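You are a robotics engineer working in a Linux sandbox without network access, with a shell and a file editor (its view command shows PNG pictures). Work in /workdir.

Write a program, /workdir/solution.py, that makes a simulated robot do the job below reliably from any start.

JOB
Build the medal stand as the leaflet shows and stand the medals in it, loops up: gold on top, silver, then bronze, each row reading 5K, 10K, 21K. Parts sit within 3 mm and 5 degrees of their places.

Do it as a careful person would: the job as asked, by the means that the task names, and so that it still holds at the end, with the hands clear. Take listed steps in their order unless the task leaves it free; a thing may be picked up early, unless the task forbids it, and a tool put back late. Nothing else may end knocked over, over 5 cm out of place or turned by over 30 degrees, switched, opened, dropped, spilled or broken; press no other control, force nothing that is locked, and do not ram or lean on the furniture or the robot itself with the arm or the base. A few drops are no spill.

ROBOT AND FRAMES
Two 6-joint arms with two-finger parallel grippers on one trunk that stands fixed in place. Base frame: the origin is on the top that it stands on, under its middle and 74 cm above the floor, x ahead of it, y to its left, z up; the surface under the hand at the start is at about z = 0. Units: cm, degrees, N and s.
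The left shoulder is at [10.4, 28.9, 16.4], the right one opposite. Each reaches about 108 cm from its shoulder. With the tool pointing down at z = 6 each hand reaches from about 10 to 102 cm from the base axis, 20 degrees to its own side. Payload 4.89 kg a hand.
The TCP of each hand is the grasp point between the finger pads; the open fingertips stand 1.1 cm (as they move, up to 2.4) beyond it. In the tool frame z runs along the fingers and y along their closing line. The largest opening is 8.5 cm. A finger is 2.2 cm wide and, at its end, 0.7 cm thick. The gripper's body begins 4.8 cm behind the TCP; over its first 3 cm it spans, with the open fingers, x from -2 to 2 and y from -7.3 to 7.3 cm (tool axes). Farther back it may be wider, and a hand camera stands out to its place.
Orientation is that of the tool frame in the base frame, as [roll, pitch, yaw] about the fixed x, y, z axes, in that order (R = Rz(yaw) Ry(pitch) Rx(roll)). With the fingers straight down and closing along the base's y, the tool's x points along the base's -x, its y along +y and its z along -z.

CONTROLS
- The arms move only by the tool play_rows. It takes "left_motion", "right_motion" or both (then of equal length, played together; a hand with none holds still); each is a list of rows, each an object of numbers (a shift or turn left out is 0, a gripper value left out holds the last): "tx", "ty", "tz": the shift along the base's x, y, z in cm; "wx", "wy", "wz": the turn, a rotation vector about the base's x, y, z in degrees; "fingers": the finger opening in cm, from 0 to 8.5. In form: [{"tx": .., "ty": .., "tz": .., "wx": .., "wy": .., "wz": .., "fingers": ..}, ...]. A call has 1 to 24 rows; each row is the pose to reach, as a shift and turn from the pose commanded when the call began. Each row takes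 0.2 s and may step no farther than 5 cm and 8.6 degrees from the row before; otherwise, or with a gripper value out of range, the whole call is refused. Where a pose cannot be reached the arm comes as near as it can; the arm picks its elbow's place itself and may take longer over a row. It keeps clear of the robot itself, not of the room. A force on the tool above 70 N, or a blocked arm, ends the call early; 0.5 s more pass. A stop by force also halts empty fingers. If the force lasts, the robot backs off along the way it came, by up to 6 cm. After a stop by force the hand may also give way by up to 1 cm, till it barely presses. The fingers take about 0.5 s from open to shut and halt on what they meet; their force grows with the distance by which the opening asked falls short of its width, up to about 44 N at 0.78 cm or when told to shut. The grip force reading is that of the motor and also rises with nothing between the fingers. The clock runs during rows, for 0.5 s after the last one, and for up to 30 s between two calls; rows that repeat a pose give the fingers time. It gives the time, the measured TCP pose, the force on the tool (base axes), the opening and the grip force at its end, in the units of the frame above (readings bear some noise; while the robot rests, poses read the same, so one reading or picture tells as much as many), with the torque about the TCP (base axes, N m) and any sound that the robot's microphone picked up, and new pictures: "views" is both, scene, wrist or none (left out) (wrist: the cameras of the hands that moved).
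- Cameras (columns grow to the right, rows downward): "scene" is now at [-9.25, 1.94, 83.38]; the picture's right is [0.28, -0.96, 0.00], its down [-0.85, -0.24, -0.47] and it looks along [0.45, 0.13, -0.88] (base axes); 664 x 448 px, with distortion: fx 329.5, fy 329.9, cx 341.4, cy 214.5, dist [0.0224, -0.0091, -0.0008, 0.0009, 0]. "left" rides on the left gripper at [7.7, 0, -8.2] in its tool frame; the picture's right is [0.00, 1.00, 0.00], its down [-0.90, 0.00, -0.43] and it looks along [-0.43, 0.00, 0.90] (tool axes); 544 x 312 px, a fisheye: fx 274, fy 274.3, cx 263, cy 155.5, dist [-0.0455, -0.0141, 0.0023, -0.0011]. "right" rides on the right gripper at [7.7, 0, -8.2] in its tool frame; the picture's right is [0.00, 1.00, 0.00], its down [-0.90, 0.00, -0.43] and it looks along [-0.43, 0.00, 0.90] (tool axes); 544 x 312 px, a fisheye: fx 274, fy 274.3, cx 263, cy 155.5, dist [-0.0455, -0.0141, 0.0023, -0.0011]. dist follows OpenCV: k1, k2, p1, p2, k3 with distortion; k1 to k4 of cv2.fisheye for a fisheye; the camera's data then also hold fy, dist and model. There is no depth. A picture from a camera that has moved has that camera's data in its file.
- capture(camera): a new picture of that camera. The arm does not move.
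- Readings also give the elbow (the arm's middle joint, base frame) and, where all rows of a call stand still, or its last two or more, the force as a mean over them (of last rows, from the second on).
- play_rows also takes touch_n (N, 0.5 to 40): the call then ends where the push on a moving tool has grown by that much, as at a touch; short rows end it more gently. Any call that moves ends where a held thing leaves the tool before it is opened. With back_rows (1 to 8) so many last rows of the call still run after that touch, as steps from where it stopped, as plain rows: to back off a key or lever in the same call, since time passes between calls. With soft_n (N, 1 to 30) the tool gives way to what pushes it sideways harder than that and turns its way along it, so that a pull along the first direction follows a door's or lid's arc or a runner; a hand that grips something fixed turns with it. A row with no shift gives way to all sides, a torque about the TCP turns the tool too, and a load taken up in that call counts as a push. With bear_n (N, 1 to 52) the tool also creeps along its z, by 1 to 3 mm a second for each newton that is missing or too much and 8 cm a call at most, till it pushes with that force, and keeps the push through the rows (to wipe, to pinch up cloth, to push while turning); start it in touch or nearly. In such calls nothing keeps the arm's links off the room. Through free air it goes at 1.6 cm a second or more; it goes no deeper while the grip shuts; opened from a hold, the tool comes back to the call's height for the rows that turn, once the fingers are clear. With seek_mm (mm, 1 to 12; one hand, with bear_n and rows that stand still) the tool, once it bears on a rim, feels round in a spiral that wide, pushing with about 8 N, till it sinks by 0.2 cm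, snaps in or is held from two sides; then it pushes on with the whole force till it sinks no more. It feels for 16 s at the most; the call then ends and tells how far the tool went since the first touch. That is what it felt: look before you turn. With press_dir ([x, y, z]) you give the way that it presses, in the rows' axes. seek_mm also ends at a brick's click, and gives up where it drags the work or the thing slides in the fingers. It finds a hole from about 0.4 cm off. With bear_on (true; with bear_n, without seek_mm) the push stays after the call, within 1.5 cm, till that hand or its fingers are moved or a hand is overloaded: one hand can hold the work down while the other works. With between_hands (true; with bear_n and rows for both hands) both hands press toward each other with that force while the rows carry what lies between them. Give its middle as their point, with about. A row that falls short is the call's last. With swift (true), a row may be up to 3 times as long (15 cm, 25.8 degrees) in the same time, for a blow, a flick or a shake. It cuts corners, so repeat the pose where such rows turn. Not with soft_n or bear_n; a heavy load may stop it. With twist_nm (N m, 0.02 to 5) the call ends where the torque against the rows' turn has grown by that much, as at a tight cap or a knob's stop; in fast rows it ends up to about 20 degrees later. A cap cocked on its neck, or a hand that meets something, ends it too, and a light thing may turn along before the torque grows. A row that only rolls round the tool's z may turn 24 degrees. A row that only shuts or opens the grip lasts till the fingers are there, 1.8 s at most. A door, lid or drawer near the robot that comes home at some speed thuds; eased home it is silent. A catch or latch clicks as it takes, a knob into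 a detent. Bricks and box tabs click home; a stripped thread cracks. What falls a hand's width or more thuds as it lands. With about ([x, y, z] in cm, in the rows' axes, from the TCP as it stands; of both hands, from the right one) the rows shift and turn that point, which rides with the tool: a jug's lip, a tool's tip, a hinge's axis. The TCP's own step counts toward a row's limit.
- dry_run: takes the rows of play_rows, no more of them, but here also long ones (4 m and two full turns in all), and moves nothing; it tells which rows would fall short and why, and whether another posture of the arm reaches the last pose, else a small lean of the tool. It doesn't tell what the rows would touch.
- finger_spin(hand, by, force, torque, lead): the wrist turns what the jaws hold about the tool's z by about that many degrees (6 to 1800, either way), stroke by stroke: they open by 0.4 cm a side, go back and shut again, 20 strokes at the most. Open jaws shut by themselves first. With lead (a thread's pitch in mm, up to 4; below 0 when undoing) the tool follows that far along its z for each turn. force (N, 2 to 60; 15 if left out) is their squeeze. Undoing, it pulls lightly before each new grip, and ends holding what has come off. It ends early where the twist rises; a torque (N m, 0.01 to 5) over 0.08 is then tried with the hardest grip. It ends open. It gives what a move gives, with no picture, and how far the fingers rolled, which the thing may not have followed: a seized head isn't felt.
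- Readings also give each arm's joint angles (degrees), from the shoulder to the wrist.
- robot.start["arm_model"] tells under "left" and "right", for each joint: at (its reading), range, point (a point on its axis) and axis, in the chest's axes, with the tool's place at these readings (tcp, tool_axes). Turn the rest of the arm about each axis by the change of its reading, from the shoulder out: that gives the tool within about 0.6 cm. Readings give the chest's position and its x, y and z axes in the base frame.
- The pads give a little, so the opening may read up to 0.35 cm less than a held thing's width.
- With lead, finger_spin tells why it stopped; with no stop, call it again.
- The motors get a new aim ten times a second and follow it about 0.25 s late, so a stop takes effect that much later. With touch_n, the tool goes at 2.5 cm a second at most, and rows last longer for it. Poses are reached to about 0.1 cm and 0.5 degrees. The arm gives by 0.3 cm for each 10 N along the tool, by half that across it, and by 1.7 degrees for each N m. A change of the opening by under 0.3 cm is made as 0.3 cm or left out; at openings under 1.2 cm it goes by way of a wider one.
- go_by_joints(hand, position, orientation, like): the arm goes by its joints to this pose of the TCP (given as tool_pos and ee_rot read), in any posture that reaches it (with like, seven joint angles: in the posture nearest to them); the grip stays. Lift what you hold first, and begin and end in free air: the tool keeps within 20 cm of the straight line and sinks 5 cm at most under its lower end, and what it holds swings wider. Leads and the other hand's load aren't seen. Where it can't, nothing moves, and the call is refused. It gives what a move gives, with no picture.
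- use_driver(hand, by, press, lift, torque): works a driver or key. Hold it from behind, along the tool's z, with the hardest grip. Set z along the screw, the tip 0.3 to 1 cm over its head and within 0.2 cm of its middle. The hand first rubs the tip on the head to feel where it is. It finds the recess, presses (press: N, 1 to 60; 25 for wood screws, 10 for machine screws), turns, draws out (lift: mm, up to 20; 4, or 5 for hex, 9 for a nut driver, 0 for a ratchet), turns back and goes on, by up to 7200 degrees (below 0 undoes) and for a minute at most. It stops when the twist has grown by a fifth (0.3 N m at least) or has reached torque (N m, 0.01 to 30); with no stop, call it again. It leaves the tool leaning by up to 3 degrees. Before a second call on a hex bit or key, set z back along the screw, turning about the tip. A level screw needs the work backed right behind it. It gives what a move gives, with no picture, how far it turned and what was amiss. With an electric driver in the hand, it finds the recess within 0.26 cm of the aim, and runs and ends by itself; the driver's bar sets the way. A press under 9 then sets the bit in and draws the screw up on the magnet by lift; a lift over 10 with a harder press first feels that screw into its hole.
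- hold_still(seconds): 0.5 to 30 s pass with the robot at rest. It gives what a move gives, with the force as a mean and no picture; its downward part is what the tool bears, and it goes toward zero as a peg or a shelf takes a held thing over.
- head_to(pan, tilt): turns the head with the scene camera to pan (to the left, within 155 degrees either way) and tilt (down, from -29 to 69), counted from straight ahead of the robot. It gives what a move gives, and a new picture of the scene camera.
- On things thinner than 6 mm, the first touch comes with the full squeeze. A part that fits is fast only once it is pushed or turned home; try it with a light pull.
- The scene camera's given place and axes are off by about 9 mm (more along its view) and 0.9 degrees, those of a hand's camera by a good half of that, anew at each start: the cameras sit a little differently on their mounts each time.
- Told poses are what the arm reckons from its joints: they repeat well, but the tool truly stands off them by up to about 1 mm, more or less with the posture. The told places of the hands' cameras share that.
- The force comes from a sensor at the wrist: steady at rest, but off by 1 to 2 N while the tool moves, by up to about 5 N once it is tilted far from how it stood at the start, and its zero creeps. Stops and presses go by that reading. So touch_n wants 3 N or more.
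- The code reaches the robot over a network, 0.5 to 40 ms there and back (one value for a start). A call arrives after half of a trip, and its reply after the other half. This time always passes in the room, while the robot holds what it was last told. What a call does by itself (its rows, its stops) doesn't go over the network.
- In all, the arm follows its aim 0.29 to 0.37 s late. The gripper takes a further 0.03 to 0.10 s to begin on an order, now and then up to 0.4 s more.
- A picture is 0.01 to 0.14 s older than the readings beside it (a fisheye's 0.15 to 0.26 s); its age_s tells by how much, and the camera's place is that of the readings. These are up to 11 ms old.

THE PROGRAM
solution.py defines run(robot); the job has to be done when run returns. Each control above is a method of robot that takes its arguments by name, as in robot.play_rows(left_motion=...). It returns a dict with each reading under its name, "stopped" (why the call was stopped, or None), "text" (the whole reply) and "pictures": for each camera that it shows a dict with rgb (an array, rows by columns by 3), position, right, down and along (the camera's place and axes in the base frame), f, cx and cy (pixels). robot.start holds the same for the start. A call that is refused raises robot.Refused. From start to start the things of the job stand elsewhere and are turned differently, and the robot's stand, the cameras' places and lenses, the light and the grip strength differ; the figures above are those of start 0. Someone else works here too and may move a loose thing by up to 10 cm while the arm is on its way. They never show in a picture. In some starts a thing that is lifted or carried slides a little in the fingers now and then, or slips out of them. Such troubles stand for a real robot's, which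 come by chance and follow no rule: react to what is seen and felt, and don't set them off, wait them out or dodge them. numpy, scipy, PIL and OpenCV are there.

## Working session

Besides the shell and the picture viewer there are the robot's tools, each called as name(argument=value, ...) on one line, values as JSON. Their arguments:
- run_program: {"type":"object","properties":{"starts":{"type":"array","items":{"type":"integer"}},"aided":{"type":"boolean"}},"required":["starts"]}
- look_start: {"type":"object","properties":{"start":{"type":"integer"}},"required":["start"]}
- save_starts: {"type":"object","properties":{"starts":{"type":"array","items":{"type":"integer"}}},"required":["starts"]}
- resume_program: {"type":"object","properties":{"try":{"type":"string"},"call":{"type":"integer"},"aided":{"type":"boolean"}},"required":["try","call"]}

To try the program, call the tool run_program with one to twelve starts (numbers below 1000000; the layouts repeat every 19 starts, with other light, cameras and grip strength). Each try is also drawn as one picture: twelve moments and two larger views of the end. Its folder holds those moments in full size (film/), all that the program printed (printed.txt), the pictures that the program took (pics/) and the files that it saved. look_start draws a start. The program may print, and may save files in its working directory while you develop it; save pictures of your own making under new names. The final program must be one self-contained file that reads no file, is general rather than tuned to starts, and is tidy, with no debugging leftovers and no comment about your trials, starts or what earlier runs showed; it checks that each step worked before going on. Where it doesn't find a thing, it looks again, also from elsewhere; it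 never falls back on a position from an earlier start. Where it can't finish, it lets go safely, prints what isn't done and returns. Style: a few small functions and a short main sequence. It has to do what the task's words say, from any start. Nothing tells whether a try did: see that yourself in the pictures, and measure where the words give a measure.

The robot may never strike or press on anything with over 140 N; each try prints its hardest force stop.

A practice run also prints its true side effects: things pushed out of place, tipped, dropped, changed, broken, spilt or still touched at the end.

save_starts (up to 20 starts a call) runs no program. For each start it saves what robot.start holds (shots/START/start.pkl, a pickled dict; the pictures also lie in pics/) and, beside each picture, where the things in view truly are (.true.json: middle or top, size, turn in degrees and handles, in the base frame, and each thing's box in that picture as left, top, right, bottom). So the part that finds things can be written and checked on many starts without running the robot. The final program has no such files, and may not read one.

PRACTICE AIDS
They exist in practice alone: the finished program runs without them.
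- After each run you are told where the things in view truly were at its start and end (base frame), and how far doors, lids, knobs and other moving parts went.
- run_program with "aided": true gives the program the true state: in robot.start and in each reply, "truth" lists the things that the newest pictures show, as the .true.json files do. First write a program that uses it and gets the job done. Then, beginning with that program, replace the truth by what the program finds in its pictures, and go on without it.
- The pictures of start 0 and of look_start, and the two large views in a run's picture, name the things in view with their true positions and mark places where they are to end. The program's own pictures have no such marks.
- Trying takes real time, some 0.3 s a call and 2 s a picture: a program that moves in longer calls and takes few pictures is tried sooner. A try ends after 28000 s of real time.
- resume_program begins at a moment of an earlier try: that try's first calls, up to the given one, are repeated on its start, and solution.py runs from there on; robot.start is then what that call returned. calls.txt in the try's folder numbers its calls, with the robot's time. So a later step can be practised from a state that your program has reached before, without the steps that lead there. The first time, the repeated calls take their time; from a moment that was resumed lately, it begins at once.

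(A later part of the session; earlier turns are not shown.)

```bash
cd /workdir && cat src/4_cell.py src/5_find.py
```

```text
# ---------------------------------------------------------------- getting about

SLIDE = 1.5
DETOURS = [(height, None) for height in (0, 22, 28, 36, 46, 57)] + list(itertools.product((28, 57), (50, 20, -10, -40)))


def outline_balls(shape, T):
    """Balls along the rim of a shape at a pose."""
    radius = max(shape.thickness * 0.7, 0.8)
    return moved_balls(T, np.vstack([balls_along(a, b, radius, 1 + int(norm(b - a) / 1.5))
                                     for a, b in zip(shape.corners, np.roll(shape.corners, 1, 0))]))


def thinned(poses, count):
    return [poses[i] for i in np.unique(np.linspace(0, len(poses) - 1, count).round().astype(int))]


def sweep(a, b):
    """Closely spaced joint angles from a to b."""
    change = np.abs(b - a)
    return np.linspace(a, b, 2 + int(max(change[0] + change[3:].sum(), 2 * change[:3].max()) / 7))


def best_first(options):
    return [option[1:] for option in sorted(options, key=lambda option: -option[0])]


def around(point, distance, height, bearings):
    return [point + (distance * np.cos(a), distance * np.sin(a), height) for a in np.radians(bearings)]


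class Cell:
    """Both arms, and what is known of the things on the table."""

    def __init__(self, robot):
        self.robot, self.things, self.walls = robot, [], np.array([78.0, 69.0])
        self.arms, self.active, self.failures = (Arm(robot, 'left'), Arm(robot, 'right')), None, collections.Counter()

    def other(self, arm):
        return self.arms[arm is self.arms[0]]

    def held(self, arm):
        return next((t for t in self.things if t.holder is arm), None)

    def doubt(self, part, arm):
        """A random mark against a way by an arm that has failed with this part, so that another is tried."""
        return min(self.failures[part, arm], 2) * RANDOM.random()

    def shoot(self, arm):
        return Shot(self.robot.capture(camera=arm.name)['pictures'][arm.name], arm, self.other(arm))

    def boxes(self, *but):
        """The boxes of all things but these and what rests on them."""
        return [box for t in self.things if not any(t.rests_on(other) for other in but) for box in t.boxes()]

    def load(self, part, grip):
        """Balls, in the tool's frame, for a part in a grip and for what rests on it, and for where it may slide to."""
        balls = np.vstack([outline_balls(t.shape, inv(part.T @ grip) @ t.T) for t in self.things if t.rests_on(part)])
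        return np.r_[balls, balls + (0, 0, SLIDE, 0)]

    def clearance(self, arm, joints, load=NOTHING, partner=None, part=None, low=False):
        """The least room that the arm and its load have at any of these joint angles; the partner is parked unless given.

        A load that is low, at its seat, may be near the other things.
        """
        joints = np.reshape(joints, (-1, 6))
        if not ((joints >= JOINT_LOW) & (joints <= JOINT_HIGH)).all():
            return -np.inf
        partner = np.r_[self.other(arm).parked if partner is None else partner, MAST_BALLS]
        room, links, hands, loads = (joints[:, 2].min() - JOINT_LOW[2] - 3) / 10, [], [], []
        for q in joints:
            T, near, fore, hand = arm.body(q)
            links, hands, loads = links + [near[4:], fore], hands + [hand], loads + [moved_balls(T, load)]
            room = min(room, ball_gap(np.r_[hand, loads[-1]], near) - 1 + 0.7 * low, ball_gap(np.r_[hand, loads[-1]], partner) + 0.5)
        balls, boxes = np.vstack(links + hands + ([] if low else loads)), self.boxes(part, arm)
        return min(room, ball_gap(balls, partner) - 1, box_gap(balls, boxes) + 1, box_gap(np.vstack(links), boxes),
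                   (balls[:, 2] - balls[:, 3]).min(), (self.walls - balls[:, :2] - balls[:, 3:]).min())

    def route(self, arm, start, goal, load=NOTHING, partner=None, part=None, need=0.3):
        """Poses from start to goal: straight up, over by the joints and down till just above the parts; and the rest."""
        load, found = np.r_[load, finger_balls(arm.width)], []
        parts = [t for t in self.things if t.shape.holds and not isinstance(t.root.holder, Arm) and not t.rests_on(part)]
        tallest = max([0] + [apply(t.T, t.shape.corners)[:, 2].max() for t in parts])
        least = [max(0, tallest + 1.5 - (moved_balls(T, load)[:, 2] - load[:, 3]).min()) for T in (start, goal)]
        for height, heading in DETOURS:
            top, over = (raised(T, max(up, height - T[2, 3])) for T, up in zip((start, goal), least))
            upright = [arm.joints(T) for T in line(start, top, 4) + line(goal, over, 4)]
            a, b = arm.joints(top), arm.joints(over)
            room = self.clearance(arm, upright, load, partner, part, low=True) + 0.3
            if room > need:
                via = [] if heading is None else [PARKED + (arm.inward * heading, 0, 0, 0, 0, (a[5] + b[5]) / 2)]
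                joints = np.vstack([sweep(p, q)[1:] for p, q in zip([a] + via, via + [b])])
                room = min(room + 1, self.clearance(arm, joints, load, partner, part))
                found += [(room - height / 60, top, joints)] * int(room > need)
            if room > 2.5 or height == 57 and found:
                break
        if not found:
            return None
        poses, (top, joints) = [start], best_first(found)[0]
        for T in [top] + [arm.body(q)[0] for q in joints] + [raised(goal, least[1])]:
            poses += line(poses[-1], T, 4.5, 8)
        return poses[1:], line(poses[-1], goal, 1.5) if least[1] else []

    def go(self, arm, goal, fingers=None):
        """Takes the tool to a pose by a clear way, if there is one; down among the parts it goes by feel."""
        part, start = self.held(arm), arm.T
        load, need = (self.load(part, inv(part.place)), 0) if part else (NOTHING, 0.3)
        route = self.route(arm, start, goal, load, self.other(arm).balls(), need=need)
        if not route or not arm.can_play(thinned(route[0] + route[1], 24)):
            return False
        free, low = route
        if arm.play(free + [goal] * 2 * (not low), fingers) or low and arm.play(low + [goal] * 2, touch_n=8):
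            reached = np.argmin([norm(T - arm.T) for T in free])
            arm.move(([start] + free)[max(reached - 1, 0)], step=1.5)
            raise Astray('something is in the way')
        return True

    def park(self, arm):
        """Folds the arm upright, turned inward as far as it can go."""
        for heading in (90, 60, 30, 0, -30, -60):
            goal = arm.body(PARKED + (arm.inward * heading, 0, 0, 0, 0, 0))[0]
            if norm(goal - arm.T) < 1 or self.go(arm, goal):
                arm.parked = arm.balls()
                return

    def use(self, arm):
        """Gets the other arm out of this one's way."""
        if arm is not self.active:
            self.park(self.other(arm))
            self.active = arm

    def view(self, target, eyes):
        """A picture of a point from one of these places, or None. While a hand holds a part, it takes it, and stays upright."""
        busy, options = [arm for arm in self.arms if self.held(arm)], []
        leans = [0 * X] if busy else [0 * X, 20 * X, -20 * X, 20 * Y, -20 * Y]
        for arm, eye, yaw, lean in itertools.product(busy or self.arms, eyes, range(0, 360, 15), leans):
            T = flat(*eye, yaw) @ pose(turn=lean) @ DOWN @ pose(-CAMERA[:3, 3])
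            x, y, z = apply(inv(T @ CAMERA), target)
            across, down, joints = np.degrees(np.arctan2(x, z)), np.degrees(np.arctan2(y, z)), arm.joints(T)
            if abs(across) < 33 and -22 < down < 3 and self.clearance(arm, joints, finger_balls(arm.width)) > 2:
                travel = np.abs(joints - arm.joints(arm.T)).max() if arm is self.active else 400
                options.append((abs(down + 10) + 0.3 * abs(across) + 0.2 * norm(lean) + 0.2 * travel, arm, T))
        for _, arm, T in sorted(options, key=lambda option: option[0])[:8]:
            self.use(arm)
            if self.go(arm, T, None if busy else 1.2):
                shot = self.shoot(arm)
                shot.hands += [box for t in self.things if t.rests_on(arm) for box in t.boxes(0.5)]
                return shot

    def views(self, target, distance, height, bearings):
        """Pictures of a point from about these bearings, as far as they can be had."""
        shots = (self.view(target, around(target, distance, height, bearing + np.array([0, -18, 18]))
                           + around(target, distance, height + 6, [bearing])) for bearing in bearings)
        return [shot for shot in shots if shot]


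# ---------------------------------------------------------------- finding

TINTS = {'walnut': ((-0.85, 0.26, 0.18), (0.35, 0.07, 0.08)), 'oak': ((-0.45, 0.22, 0.37), (0.3, 0.06, 0.09)),
         'teak': ((-1, 0.35, 0.42), (0.5, 0.08, 0.13)), 'grey': ((-1.1, -0.04, -0.09), (0.45, 0.07, 0.08)),
         'print': ((-0.9, 0.25, 0.3), (0.5, 0.13, 0.2))}


def likeness(shot, points, colour):
    if colour == 'green':
        return map_coordinates(shot.green, shot.project(points).T[::-1], order=1)
    mean, spread = TINTS[colour]
    return np.exp(-(((shot.tints(points) - mean) / spread) ** 2).sum(1) / 2)


def colour_map(shots, colour, z):
    """How well the table's places, at a height, show a colour in the shots."""
    points = flat_grid(z)
    weights = np.array([shot.sees(points) / norm(points - shot.T[:3, 3], axis=1) ** 2 for shot in shots])
    votes = weights * [likeness(shot, points, colour) for shot in shots]
    return np.float32(votes.sum(0) / (weights.sum(0) + 2e-5)).reshape(TABLE.shape[:2])


def candidates(shape, shots, yaws=np.arange(0, 360, 3)):
    """Places on the table where the colours suit a shape, the best first."""
    maps = {key: colour_map(shots, *key) for key in {(patch[0], patch[5]) for patch in shape.patches}}
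    span, scores = np.arange(-42, 43) * GRID, []
    for yaw in yaws:
        u, v = np.moveaxis(np.stack(np.meshgrid(span, span, indexing='ij'), -1) @ flat(0, 0, 0, yaw)[:2, :2], -1, 0)
        kernels = dict.fromkeys(maps, 0)
        for colour, x, y, length, width, z, weight in shape.patches:
            inside = np.clip(np.minimum(length / 2 - abs(u - x), width / 2 - abs(v - y)) / GRID + 0.5, 0, 1)
            kernels[colour, z] += weight * inside / inside.sum()
        scores.append(sum(cv2.filter2D(maps[key], -1, np.float32(kernels[key]), borderType=cv2.BORDER_CONSTANT) for key in maps))
    score, turn = np.max(scores, 0).ravel(), yaws[np.argmax(scores, 0)].ravel()
    while score.max() > 0.03:
        T = flat(*flat_grid(0)[score.argmax()], turn[score.argmax()])
        yield T
        x, y, _ = np.abs(apply(inv(T), flat_grid(0)).T)
        score[(x < shape.length * 0.7) & (y < shape.thickness * 0.7)] = 0


def fit_best(thing, places, shots, things, **options):
    """Fits a thing from each of some places, and leaves it where it matches best."""
    tried, arm, mount = [], shots[0].arm, shots[0].arm.mount
    for thing.place in places:
        arm.mount = mount
        tried.append((fit(thing, shots, things, **options), thing.place, arm.mount))
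    match, thing.place, arm.mount = max(tried, key=lambda result: result[0])
    return match


def turns(T, count):
    return [T @ flat(0, 0, 0, yaw) for yaw in np.arange(count) * 360 / count]


def locate(cell, thing, shots):
    """Finds a thing that stands on the table; tells how well it matches."""
    count = {RAIL: 1, MEDAL_RACK: 4}.get(thing.shape, 2)
    others = [t.T for t in cell.things if t.shape is thing.shape and t is not thing]
    best = 0, thing.place
    for T in itertools.islice(candidates(thing.shape, shots), 5):
        if all(norm((inv(other) @ T)[:2, 3] / (12, 1.8)) > 1 for other in others):
            match = fit_best(thing, turns(T, count), shots, cell.things, reach=9)
            best = max(best, (match, thing.place), key=lambda result: result[0])
            if match > 0.65:
                break
    thing.place = best[1]
    print(' locate', thing.name, round(best[0], 2), thing.place[:2, 3].round(1))
    return best[0]


def centre_camera(arm, shots):
    """Shifts the camera on its mount till the two fingers mirror each other in its pictures."""
    across, reach = np.arange(-150, 151) * 0.02, np.arange(75)
    pads = np.array([(1.1, y, z) for z in fingertips(arm.width) - np.arange(0.5, 3.3, 0.2) for y in across])
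    shade = np.median([np.log(shot.colours(apply(shot.tool, pads)).sum(1)).reshape(-1, len(across)) for shot in shots], 0)
    middle = min(range(90, 211), key=lambda i: np.abs(shade[:, i + reach] - shade[:, i - reach]).mean())
    arm.mount = flat(0, -across[middle]) @ arm.mount


def look_over(cell, arm, base, shift):
    """Pictures of the table by one hand; closer ones of the base tell how its camera sits."""
    cell.things = [Thing('unseen', Shape(oblong(40, 27), 150), flat(60, 0))]
    cell.use(arm)
    shots = [cell.shoot(arm) for x, y in ((30, 55), (30, 25), (52, 10), (30, -5))
             if cell.go(arm, flat(x + shift, shift - arm.inward * y, 48) @ pose(turn=15 * Y) @ DOWN, 1.2)]
    place = next(candidates(BASE, shots), None) if shots else None
    if place is None:
        return []
    cell.things = [base]
    joints = arm.joints(flat(*place[:2, 3], 26) @ DOWN)
    shots += [cell.shoot(arm) for spin in (120, 0, -120) if cell.go(arm, arm.body(np.r_[joints[:5], spin])[0])]
    centre_camera(arm, shots)
    match = fit_best(base, turns(place, 2), shots, cell.things, reach=20, mount_leeway=MOUNT)
    print('base', len(shots), round(match, 2))
    return shots if match > 0.8 else []


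def survey(cell, kit):
    """Finds the things on the table, looking again from elsewhere as long as one is missing."""
    for shift in (0, 4, -4):
        by_hand = [look_over(cell, arm, kit.base, shift) for arm in cell.arms[::-1]]
        shots = sum(by_hand, [])
        if all(by_hand):
            cell.walls[1] = max(69, kit.base.T[1, 3] + 70)
            cell.things = [kit.base] + [Thing('leaflet', LEAFLET, T) for T in
                                        itertools.islice(candidates(LEAFLET, shots, np.arange(-60, 61, 3)), 1)]
            for thing in [kit.side_rack, kit.medal_rack] + kit.rails:
                cell.things += [t for t in kit.all if t.rests_on(thing)]
                if locate(cell, thing, shots) < 0.6:
                    break
            else:
                return
    raise Trouble('not all things were found')


def find_moved(cell, thing):
    """Finds afresh a thing on the table that may have been moved; tells whether it was."""
    place, spot = thing.place, thing.middle
    for first in (0, 90, 45):
        shots = cell.views(spot, 14, 42, (first, first + 180))
        if shots and locate(cell, thing, shots) > 0.5:
            return norm(thing.middle - spot) > 0.4
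        thing.place = place
    thing.fallen = thing.shape is RAIL
    raise Astray(f'the {thing.name} was not found again')


SEATED = (0.03, 0.1, 0.03, 0.3, 0.1, 0.5)


def look_at(cell, shot, thing):
    """Measures afresh a thing that should be in view, and what it rests on; tells whether that is still there."""
    root, before = thing.root, thing.root.place
    root.place = flat(*root.T[:2, 3], 0, yaw_of(root.T))
    match = fit(root, [shot], cell.things)
    print('  look', root.name, round(match, 2), (root.place - before)[:3, 3].round(2))
    if match < 0.42 or norm((root.place - before)[:3, 3]) > 1:
        root.place = before
        return False
    if thing is not root and thing.shape is RAIL:
        fit(thing, [shot], cell.things, SEATED, 3)
    return True


# ---------------------------------------------------------------- reading medals

METALS = {'gold': (0.25, 1.3), 'silver': (-0.03, -0.04), 'bronze': (0.54, 0.68)}
GLYPHS = {'0': [(0, 76), (-24, 55), (-24, -55), (0, -76), (24, -55), (24, 55), (0, 76)],
          '1': [(-28, 50), (0, 75), (0, -75)],
          '2': [(-25, 45), (0, 76), (25, 45), (-25, -73), (33, -73)],
          '5': [(28, 74), (-22, 74), (-25, 10), (5, 25), (25, 0), (25, -55), (0, -76), (-26, -50)],
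          'K': [(0, 72), (0, -84), (0, -21), (52, 72), (20, 9), (55, -84)]}
DISC = np.float32(norm(np.mgrid[-22:23, -22:23], axis=0) < 21.5)
FACE_DOTS, TEXT_DOTS = np.argwhere(DISC[::2, ::2]).T * 2, np.mgrid[11:30, 7:38].reshape(2, -1)


def lettering(text, places, ring):
    """A picture, a millimetre to the pixel, of glyphs at these places within a ring."""
    page = cv2.circle(np.zeros((450, 450), np.float32), (225, 225), ring, 1, 8)
    for glyph, x in zip(text, places):
        cv2.polylines(page, [np.int32(GLYPHS[glyph]) * (1, -1) + (225 + x, 225)], False, 1, 22)
    return cv2.GaussianBlur(cv2.resize(page, (45, 45), interpolation=cv2.INTER_AREA), (0, 0), 0.9)


PRINTS = {MEDALS['5K']: lettering('5K', (-49, 20), 202), MEDALS['10K']: lettering('10K', (-89, -17, 55), 195),
          MEDALS['21K']: lettering('21K', (-84, 6, 56), 190)}
TITLE = cv2.GaussianBlur(np.pad(np.pad(np.full((15, 93), 0.45), ((7, 13), (9, 9)), constant_values=1), 12), (0, 0), 1.2)
TITLE_DOTS = np.argwhere(TITLE >= 0)[::13].T


def hub(shape):
    """The middle of a shape, leaving out a medal's loop."""
    return (shape.height - 0.7 * (shape in PRINTS)) / 2 * Z


def face_points(shape, poses, shot, dots):
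    """For a thin part at each of some poses: the places of some dots of its print on the near face, and whether that shows."""
    eye = inv(poses) @ shot.T[:, 3]
    side, (up, left) = np.sign(eye[:, 1:2]), (np.c_[list(PRINTS.get(shape, TITLE).shape)] // 2 - dots) / 10
    own = np.stack(np.broadcast_arrays(side * left, 0.2 * side, up), -1) + hub(shape)
    return own @ poses[:, :3, :3].transpose(0, 2, 1) + poses[:, None, :3, 3], np.abs(eye[:, 1]) > 0.25 * norm(eye[:, :3], axis=1)


def print_match(shape, poses, shot, dots=FACE_DOTS):
    """How well a shot shows the print of a medal, or of the title plate, at each of some poses, up to 1."""
    points, shows = face_points(shape, poses, shot, dots)
    pixels = np.float32(shot.project(points.reshape(-1, 3))).reshape(len(poses), -1, 2)
    seen = cv2.remap(shot.green if shape is PLATE else shot.ink, pixels, None, cv2.INTER_LINEAR)
    page = PRINTS.get(shape, TITLE)[tuple(dots)]
    return shows * (seen * (page - page.mean())).mean(1) / np.sqrt(page.var() * (seen.var(1) + 0.0004))


def metal_gaps(shape, T, shots):
    """How far the colour of a medal's face is from that of each metal."""
    tints = [shot.tints(face_points(shape, T[None], shot, TEXT_DOTS)[0][0]) for shot in shots]
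    return norm((np.median(np.vstack(tints), 0)[1:] - list(METALS.values())) * (1, 0.4), axis=1)


def jiggled(poses, pivot, spread):
    """The poses, each shifted and turned about a pivot at random, in its own axes."""
    steps, moves = RANDOM.normal(size=(len(poses), 6)) * spread, np.tile(np.eye(4), (len(poses), 1, 1))
    moves[:, :3, :3] = Rotation.from_rotvec(steps[:, 3:], degrees=True).as_matrix()
    moves[:, :3, 3] = steps[:, :3] + pivot - moves[:, :3, :3] @ pivot
    return poses @ moves


def climb(score, poses, pivot, spread, rounds=14):
    """The best score, and its pose, that ever smaller random steps from the best of some poses lead to."""
    for turn in range(rounds):
        poses = poses[np.argsort(-score(poses))[:20]]
        poses = np.r_[poses, jiggled(np.resize(poses, (240, 4, 4)), pivot, np.multiply(spread, 0.85 ** turn))]
    scores = score(poses)
    return scores.max(), poses[scores.argmax()]


def read_medals(cell, kit):
    """Tells each medal's metal by its colour and its race by its print."""
    rack, kinds = kit.medal_rack, list(itertools.product(METALS, MEDALS))
    for turn in (0, 15, -15):
        shots = cell.views(apply(rack.T, (2.5, 0, 3)), 19, 19, yaw_of(rack.T) + turn + np.array([180, 0]))
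        if not shots or fit_best(rack, turns(rack.T, 2), shots, cell.things) < 0.4:
            find_moved(cell, rack)
            continue
        near = np.array([flat(x, 0, z) for x in np.linspace(-0.3, 0.3, 9) for z in np.linspace(-0.3, 0.3, 9)])
        races = np.array([[max(print_match(shape, t.T @ near, shot, TEXT_DOTS).max() for shot in shots) for shape in PRINTS]
                          for t in kit.medals])
        metals = np.array([metal_gaps(t.shape, t.T, shots) for t in kit.medals])
        chosen = linear_sum_assignment(np.repeat(metals, 3, 1) - np.tile(races, 3))[1]
        print('medals', len(shots), chosen, races[range(9), chosen % 3].round(2), (races.argmax(1) == chosen % 3).all())
        if races[range(9), chosen % 3].min() > 0.55:
            for thing, kind in zip(kit.medals, chosen):
                thing.name, thing.shape = '%s %s medal' % kinds[kind], MEDALS[kinds[kind][1]]
            return
    raise Trouble('the medals could not be told apart')
```

```bash
cd /workdir && cat src/6_fallen.py src/8_job.py
```

```text
# ---------------------------------------------------------------- finding fallen parts

ANYHOW = (1, 1, 1, 10, 10, 10)
SLANTS = [pose(turn=slant * flat(0, 0, 0, bearing)[:3, 0])
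          for slant, count in ((0, 1), (35, 4), (50, 6), (60, 8)) for bearing in np.arange(count) * 180 / count]


def print_spots(shape, shot, distances):
    """Poses at which a medal, at one of these distances, would look like something in a shot; and how much."""
    best, which, looks = np.zeros(shot.ink.shape), np.zeros(shot.ink.shape, int), []
    for far, slant in itertools.product(distances, SLANTS):
        scale = shot.lens['f'] / far / 10
        half, mask = int(22 * scale), None
        for R in (slant @ spin for spin in turns(pose(), 24)):
            warp, size = np.c_[scale * R[:2, :2], half - scale * R[:2, :2] @ (22, 22)], (2 * half + 1,) * 2
            if mask is None:
                mask = cv2.warpAffine(DISC, warp, size)
                mask /= mask.sum()
                spread = cv2.filter2D(shot.ink ** 2, -1, mask) - cv2.filter2D(shot.ink, -1, mask) ** 2 + 0.0004
            page = cv2.warpAffine(PRINTS[shape], warp, size)
            page -= (page * mask).sum()
            match = cv2.filter2D(shot.ink, -1, page * mask) / np.sqrt(spread * (page ** 2 * mask).sum())
            which[match > best], best = len(looks), np.maximum(best, match)
            looks.append((far, R))
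    for _ in range(8):
        row, column = map(int, np.unravel_index(best.argmax(), best.shape))
        (far, R), mirror = looks[which[row, column]], np.diag([1, 1, -1, 1])
        yield best[row, column], [shot.toward((column, row)) @ flat(0, 0, far * stretch) @ slanted @ pose(turn=90 * X) @ pose(-hub(shape))
                                  for slanted in (R, mirror @ R @ mirror) for stretch in np.linspace(0.75, 1.25, 120)]
        cv2.circle(best, (column, row), 15, 0, -1)


def medal_guesses(cell, medal, shots, spot):
    """Sets of poses to start from, for a medal that shows in some shots."""
    known, found = np.array([apply(t.T, hub(t.shape)) for t in cell.things if t.shape in PRINTS]), []
    for shot in shots:
        for match, poses in print_spots(medal.shape, shot, norm(shot.T[:3, 3] - spot) * np.array([0.74, 0.87, 1.03, 1.22])):
            pixel = shot.project([apply(poses[0], hub(medal.shape))])
            if norm(shot.project(known) - pixel, axis=1).min() > 8:
                gaps = metal_gaps(medal.shape, poses[60], [shot])
                found.append((match - gaps[list(METALS).index(medal.name.split()[0])], np.array(poses)))
    return [poses for poses, in best_first(found)[:6]]


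def medal_match(cell, medal, poses, shots):
    """Puts a medal where its print shows best, starting from some poses; tells how well two shots agree on that."""
    def matches(poses):
        return np.sort([print_match(medal.shape, poses, shot) for shot in shots], 0)
    pivot = hub(medal.shape)
    poses = np.r_[poses, jiggled(np.resize(poses, (720, 4, 4)), pivot, (0.07, 0.07, 0.07, 6, 6, 6))]
    medal.place = climb(lambda poses: (np.maximum(matches(poses), 0) ** 3).sum(0), poses, pivot, (0.15, 0.15, 0.15, 7, 7, 7))[1]
    clearest = max(shots, key=lambda shot: print_match(medal.shape, medal.T[None], shot))
    is_other = any(t.shape in PRINTS and t is not medal and norm(t.middle - medal.middle) < 1 for t in cell.things)
    is_metal = list(METALS)[metal_gaps(medal.shape, medal.T, [clearest]).argmin()] in medal.name
    return matches(medal.T[None])[-2:].mean() * (is_metal and not is_other and medal.middle[2] > -0.3)


def body_points(shape):
    """Points that fill a shape made of boxes."""
    return np.vstack([apply(middle, list(itertools.product(*((np.arange(count) + 0.5) / count * 2 * h - h
                                                             for h, count in zip(half, np.ceil(half * 1.4))))))
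                      for middle, half in shape.boxes])


def colour_guesses(cell, part, shots, spot):
    """Poses at which a part would fill the space that shows its colour from all sides."""
    size, corner = (90, 90, 26), spot * (1, 1, 0) - (27, 27, 0.3)
    points, body = np.indices(size).reshape(3, -1).T * GRID + corner, body_points(part.shape) - hub(part.shape)
    alike = np.array([likeness(shot, points, part.shape.colour) for shot in shots])
    likely = np.flatnonzero((alike > 0.2).sum(0) > 1)
    seen = np.array([shot.sees(points[likely], cell.boxes(part)) for shot in shots])
    votes = np.zeros(len(points))
    votes[likely] = (seen.sum(0) > 1) * np.exp((seen * np.log(alike[:, likely] + 0.03)).sum(0) / np.maximum(seen.sum(0), 1))

    def filled(poses):
        cells = (body @ poses[:, :3, :3].transpose(0, 2, 1) + poses[:, None, :3, 3] - corner) / GRID
        return map_coordinates(votes.reshape(size), np.moveaxis(cells, 2, 0), order=1).mean(1)
    for _ in range(5 if votes.any() else 0):
        poses = np.tile(np.eye(4), (30000, 1, 1))
        poses[:, :3, :3] = Rotation.from_quat(RANDOM.normal(size=(len(poses), 4))).as_matrix()
        poses[:, :3, 3] = RANDOM.choice(points, len(poses), p=votes ** 3 / (votes ** 3).sum())
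        T = climb(filled, poses, 0 * X, (1.2, 0.8, 1.2, 9, 9, 9), 22)[1]
        yield [T @ pose(turn=roll * X) @ pose(-hub(part.shape)) for roll in ([0] if part.shape is SIDE else range(0, 360, 45))]


def plate_match(cell, plate, poses, shots):
    """Puts the title plate where its green face shows best, starting from some poses; tells how well two shots agree on that."""
    def matches(poses):
        return np.sort([print_match(PLATE, poses, shot, TITLE_DOTS) for shot in shots], 0)
    pivot, spread = hub(PLATE), np.array([0.5, 0.5, 0.5, 12, 5, 5])
    poses = np.r_[poses, jiggled(np.resize(poses, (480, 4, 4)), pivot, spread)]
    T = climb(lambda poses: (np.maximum(matches(poses), 0) ** 2).sum(0), poses, pivot, spread, 8)[1]
    plate.place, = best_first(climb(lambda poses: (np.maximum(matches(poses), 0) ** 3).sum(0), start[None], pivot, spread / 4, 6)
                              for start in (T, T @ pose(2 * pivot, 180 * Y)))[0]
    return matches(plate.T[None])[-2:].mean() * (plate.middle[2] > -0.2)


def edge_match(cell, part, poses, shots):
    """Puts a part where its edges show best, starting from some poses; tells how well they do."""
    return fit_best(part, poses, shots, cell.things, leeway=ANYHOW, reach=9) * (part.middle[2] > -0.2)


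def level(part):
    """Takes a part that is seen to lie almost flat as lying quite flat."""
    for axis, span in ((0, part.shape.length), (2, part.shape.height)):
        along, middle = part.T[:3, axis], pose(part.middle)
        if abs(part.T[2, 1]) > 0.95 and abs(along[2]) * span < 0.8:
            part.place = middle @ pose(turn=np.degrees(along[2]) * np.cross(Z, along)) @ inv(middle) @ part.T


def find_near(cell, part, spot, expected):
    """Looks for a fallen part round a spot on the table, and at some poses where it may well be."""
    guesses = medal_guesses if part.shape in PRINTS else colour_guesses
    match = {RAIL: edge_match, SIDE: edge_match, PLATE: plate_match}.get(part.shape, medal_match)
    holder = min(cell.things, key=lambda t: norm(t.middle - spot) + 1000 * (t.shape not in (BASE, MEDAL_RACK)))
    part.place, tried = UNSEEN, []

    def score(poses, shots):
        return match(cell, part, poses, shots) + 0.2 * (part.home is not None and norm(part.T - part.home.at(0)) < 0.8)
    shots = cell.views(spot, 20, 23, yaw_of(holder.T) + np.arange(4) * 90) + cell.views(spot, 4, 34, [180])
    if len(shots) < 2:
        return False
    for poses in [T[None] for T in expected] + list(guesses(cell, part, shots, spot)):
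        tried.append((score(poses, shots), part.place))
    print(' wide', len(shots), [(round(float(m), 2), T[:3, 3].round(1).tolist()) for m, T in tried])
    for first, T in sorted(tried, key=lambda result: -result[0])[:2]:
        if first > 0.4:
            part.place = T
            facing, distance = np.degrees(np.arctan2(T[1, 1], T[0, 1])), 10 + part.shape.length / 2
            closer = cell.views(part.middle, distance, distance + 4, facing + np.array([-25, 25, 155, 205]))
            second = score(T[None], closer if len(closer) > 2 else closer + shots)
            print(' close', len(closer), round(second, 2), part.middle.round(2), part.T[2, :3].round(2))
            if second > 0.55:
                level(part)
                return True
    part.place = UNSEEN
    return False


# ---------------------------------------------------------------- checking

def shows_seated(cell, shot, part):
    """Whether a shot shows a part sitting where it was put."""
    place, base_place = part.place, part.root.place
    fit(part.root, [shot], [t for t in cell.things if t is not part], (0.3, 0.3, 0.2, 0.5, 0.5, 1), 4)
    seated = part.T
    if part.shape in PRINTS:
        match, T = climb(lambda poses: print_match(part.shape, poses, shot, TEXT_DOTS), seated[None], hub(part.shape), (0.1, 0, 0.1, 0, 4, 0), 10)
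        good = match > 0.45 and norm(apply(T - seated, hub(part.shape))) < 0.4 and norm(turn_of(inv(seated) @ T)) < 4
    else:
        match, T = fit(part, [shot], cell.things, (0.3, 0.03, 0.5, 1, 6, 0.5), 4), part.T
        good = match > 0.45 and apply(T - seated, part.shape.corners)[:, 2].max() < 0.3
    print('  check', part.name, bool(good), round(match, 2), apply(inv(seated) @ T - np.eye(4), hub(part.shape)).round(2), turn_of(inv(seated) @ T).round(1))
    part.place, part.root.place = place, base_place
    return good


def check(cell, base, parts):
    """Looks whether parts sit well in the stand; those that are seen not to count as fallen."""
    looks = 0
    for bearing in (50, -50, 90, 0) if parts[0].shape is SIDE else (0, 22, -22, 0):
        middles = np.array([part.middle for part in parts])
        reach = 14 + np.ptp(middles, axis=0).max() / 2
        for shot in cell.views(middles.mean(0), reach, reach + 3, [yaw_of(base.T) - 90 + bearing]):
            if look_at(cell, shot, base) or not find_moved(cell, base):
                parts, looks = [part for part in parts if not shows_seated(cell, shot, part)], looks + 1
        if not parts or looks == 3:
            break
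    for part in parts if looks else ():
        part.lose()


def check_all(cell, kit):
    """Checks all that is in the stand; sides that carry rails are vouched for by those."""
    parts = [t for t in kit.all if t.root is kit.base and t is not kit.base]
    parts = [t for t in parts if t.shape is not SIDE or not any(rail in parts for rail in kit.rails)]
    if parts:
        check(cell, kit.base, parts)


# ---------------------------------------------------------------- the job

def leaflet_steps(kit):
    """The parts and their seats in the leaflet's order: sides, title plate, rails, then gold, silver and bronze."""
    base, medals = kit.base, {t.name: t for t in kit.medals}
    slots = sorted((Seat(base, flat(x, 1.5, 1, 90), 1, (0,)) for x in (-11, 11)), key=lambda seat: -seat.at(0)[0, 3])
    return (list(zip(sorted(kit.sides, key=lambda side: -side.T[1, 3]), slots))
            + [(kit.plate, Seat(base, flat(0, -8.5, 1), 1))]
            + [(rail, Seat(base, flat(0, y, z), 1.4)) for rail, y, z in zip(kit.rails, (-3.5, 1.5, 6.5), (3.7, 6.7, 9.7))]
            + [(medals[f'{metal} {race} medal'], Seat(rail, flat(x, 0, 1.3), 1.5))
               for metal, rail in zip(METALS, kit.rails[::-1]) for race, x in zip(MEDALS, COLUMNS)])


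def undone(steps):
    return [(part, seat) for part, seat in steps if part.holder is not seat.holder]


def can_bring_later(cell, steps, part, T, seat):
    """Whether one hand could bring a part from a pose on the table to its seat once these steps are done."""
    before = [(t, t.place, t.holder) for t in [part] + [earlier for earlier, _ in steps]]
    for earlier, its_seat in steps:
        earlier.put(its_seat.at(0), its_seat.holder)
    part.put(T, None)
    possible = any(direct_ways(cell, part, seat))
    for t, place, holder in before:
        t.place, t.holder = place, holder
    return possible


def set_aside(cell, steps, rail):
    """Moves a rail to a place on the table from where it can be brought to its seat; tells whether it found one."""
    i = [part for part, _ in steps].index(rail)
    spots = (spot for spot in free_spots(cell, rail)
             if any(direct_ways(cell, rail, spot)) and can_bring_later(cell, steps[:i], rail, spot.at(0), steps[i][1]))
    return any(bring(cell, rail, spot) for spot in itertools.islice(spots, 3))


def lies_under(part, rail):
    x, y, z = apply(inv(rail.T), outline_balls(part.shape, part.T)[:, :3]).T
    return ((abs(x) < 13) & (abs(y) < 1.1) & (z < 0)).any()


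def is_at(part, seat):
    return any(norm(apply(part.T - seat.at(yaw), part.shape.corners), axis=1).max() < 0.3 for yaw in seat.yaws)


def search(cell, kit, part, seat):
    """Looks for a fallen part: where it was lost, in the stand and the rack, then all over the table."""
    last = part.T
    expected = [last, seat.at(0)] + ([part.home.at(0)] if part.home else [])
    spots = [part.middle, kit.base.middle, kit.medal_rack.middle] + [np.array([34, cell.walls[1] - y, 0]) for y in (54, 86, 22, 118)]
    if any(find_near(cell, part, spot * (1, 1, 0) + 4 * Z, expected) for spot in spots):
        return True
    part.place = last
    return False


def retrieve(cell, kit, steps, part, seat):
    """Finds a fallen part and brings it to its seat, or out of the way till its turn.

    Failing that, it draws the part into the open or takes a rail off. Tells whether it could do any of these.
    """
    rails = [rail for rail in kit.rails if rail.holder is kit.base]
    if search(cell, kit, part, seat):
        if is_at(part, seat):
            part.place, part.holder, part.fallen = seat.place, seat.holder, False
            return True
        is_due = all(earlier.shape in PRINTS and part.shape in PRINTS for earlier, _ in undone(steps[:steps.index((part, seat))]))
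        goals = [seat] * is_due + ([part.home] if part.home else free_spots(cell, part)[:12:4])
        if not any(lies_under(part, rail) for rail in rails) and any(bring(cell, part, goal) for goal in goals):
            check_step(cell, kit, steps, part)
            return True
        if drag(cell, part):
            return True
    rails = [rail for rail in rails if norm(part.middle - kit.base.middle) < 22]
    return any(set_aside(cell, steps, rail) for rail in sorted(rails, key=lambda rail: abs(apply(inv(rail.T), part.middle)[1])))


def check_step(cell, kit, steps, part):
    if part.root is kit.base:
        check(cell, kit.base, [part])
    if not undone(steps):
        check_all(cell, kit)


def clear_the_way(cell, steps):
    """Sets aside a rail that the sides would cut off from the arms, if there is one."""
    return any(set_aside(cell, steps, rail) for i, (rail, seat) in enumerate(steps)
               if rail.shape is RAIL and not can_bring_later(cell, steps[:i], rail, rail.T, seat))


def next_move(cell, kit, steps):
    """Sees to a fallen part, or else does the next step. A medal that cannot be got at waits till the others are done."""
    part, seat = min(undone(steps), key=lambda step: (step[0].waits, not step[0].fallen))
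    if part.fallen:
        if not retrieve(cell, kit, steps, part, seat):
            if part.waits or part.shape not in PRINTS:
                raise Trouble(f'no hand can take the {part.name} to its place')
            part.waits = True
    elif len(undone(steps)) < len(steps) or not clear_the_way(cell, steps):
        if not bring(cell, part, seat):
            part.lose()
        check_step(cell, kit, steps, part)


def build(cell, kit, steps):
    """Goes through the steps; after a mishap it frees the hands and looks the stand over first."""
    mishap = None
    for _ in range(2 * len(steps) + 10):
        try:
            if mishap:
                for arm in cell.arms:
                    free_hand(cell, arm)
                check_all(cell, kit)
            if not undone(steps):
                return
            mishap = next_move(cell, kit, steps)
        except (Astray, Slipped) as trouble:
            print('MISHAP', trouble)
            mishap = trouble
    raise Trouble('too many things went wrong')


def run(robot):
    cell, kit, steps = Cell(robot), Kit(), None
    try:
        for arm in cell.arms:
            arm.move(raised(arm.T, max(0, 42 - arm.T[2, 3])), 1.2)
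        survey(cell, kit)
        read_medals(cell, kit)
        steps = leaflet_steps(kit)
        build(cell, kit, steps)
    except (Trouble, robot.Refused) as trouble:
        print(f'Stopped: {trouble}. Not in place:', ', '.join(part.name for part, _ in undone(steps)) if steps else 'all parts')
    for step, arm in itertools.product((free_hand, Cell.park), cell.arms):
        with contextlib.suppress(Trouble, robot.Refused):
            step(cell, arm)
```

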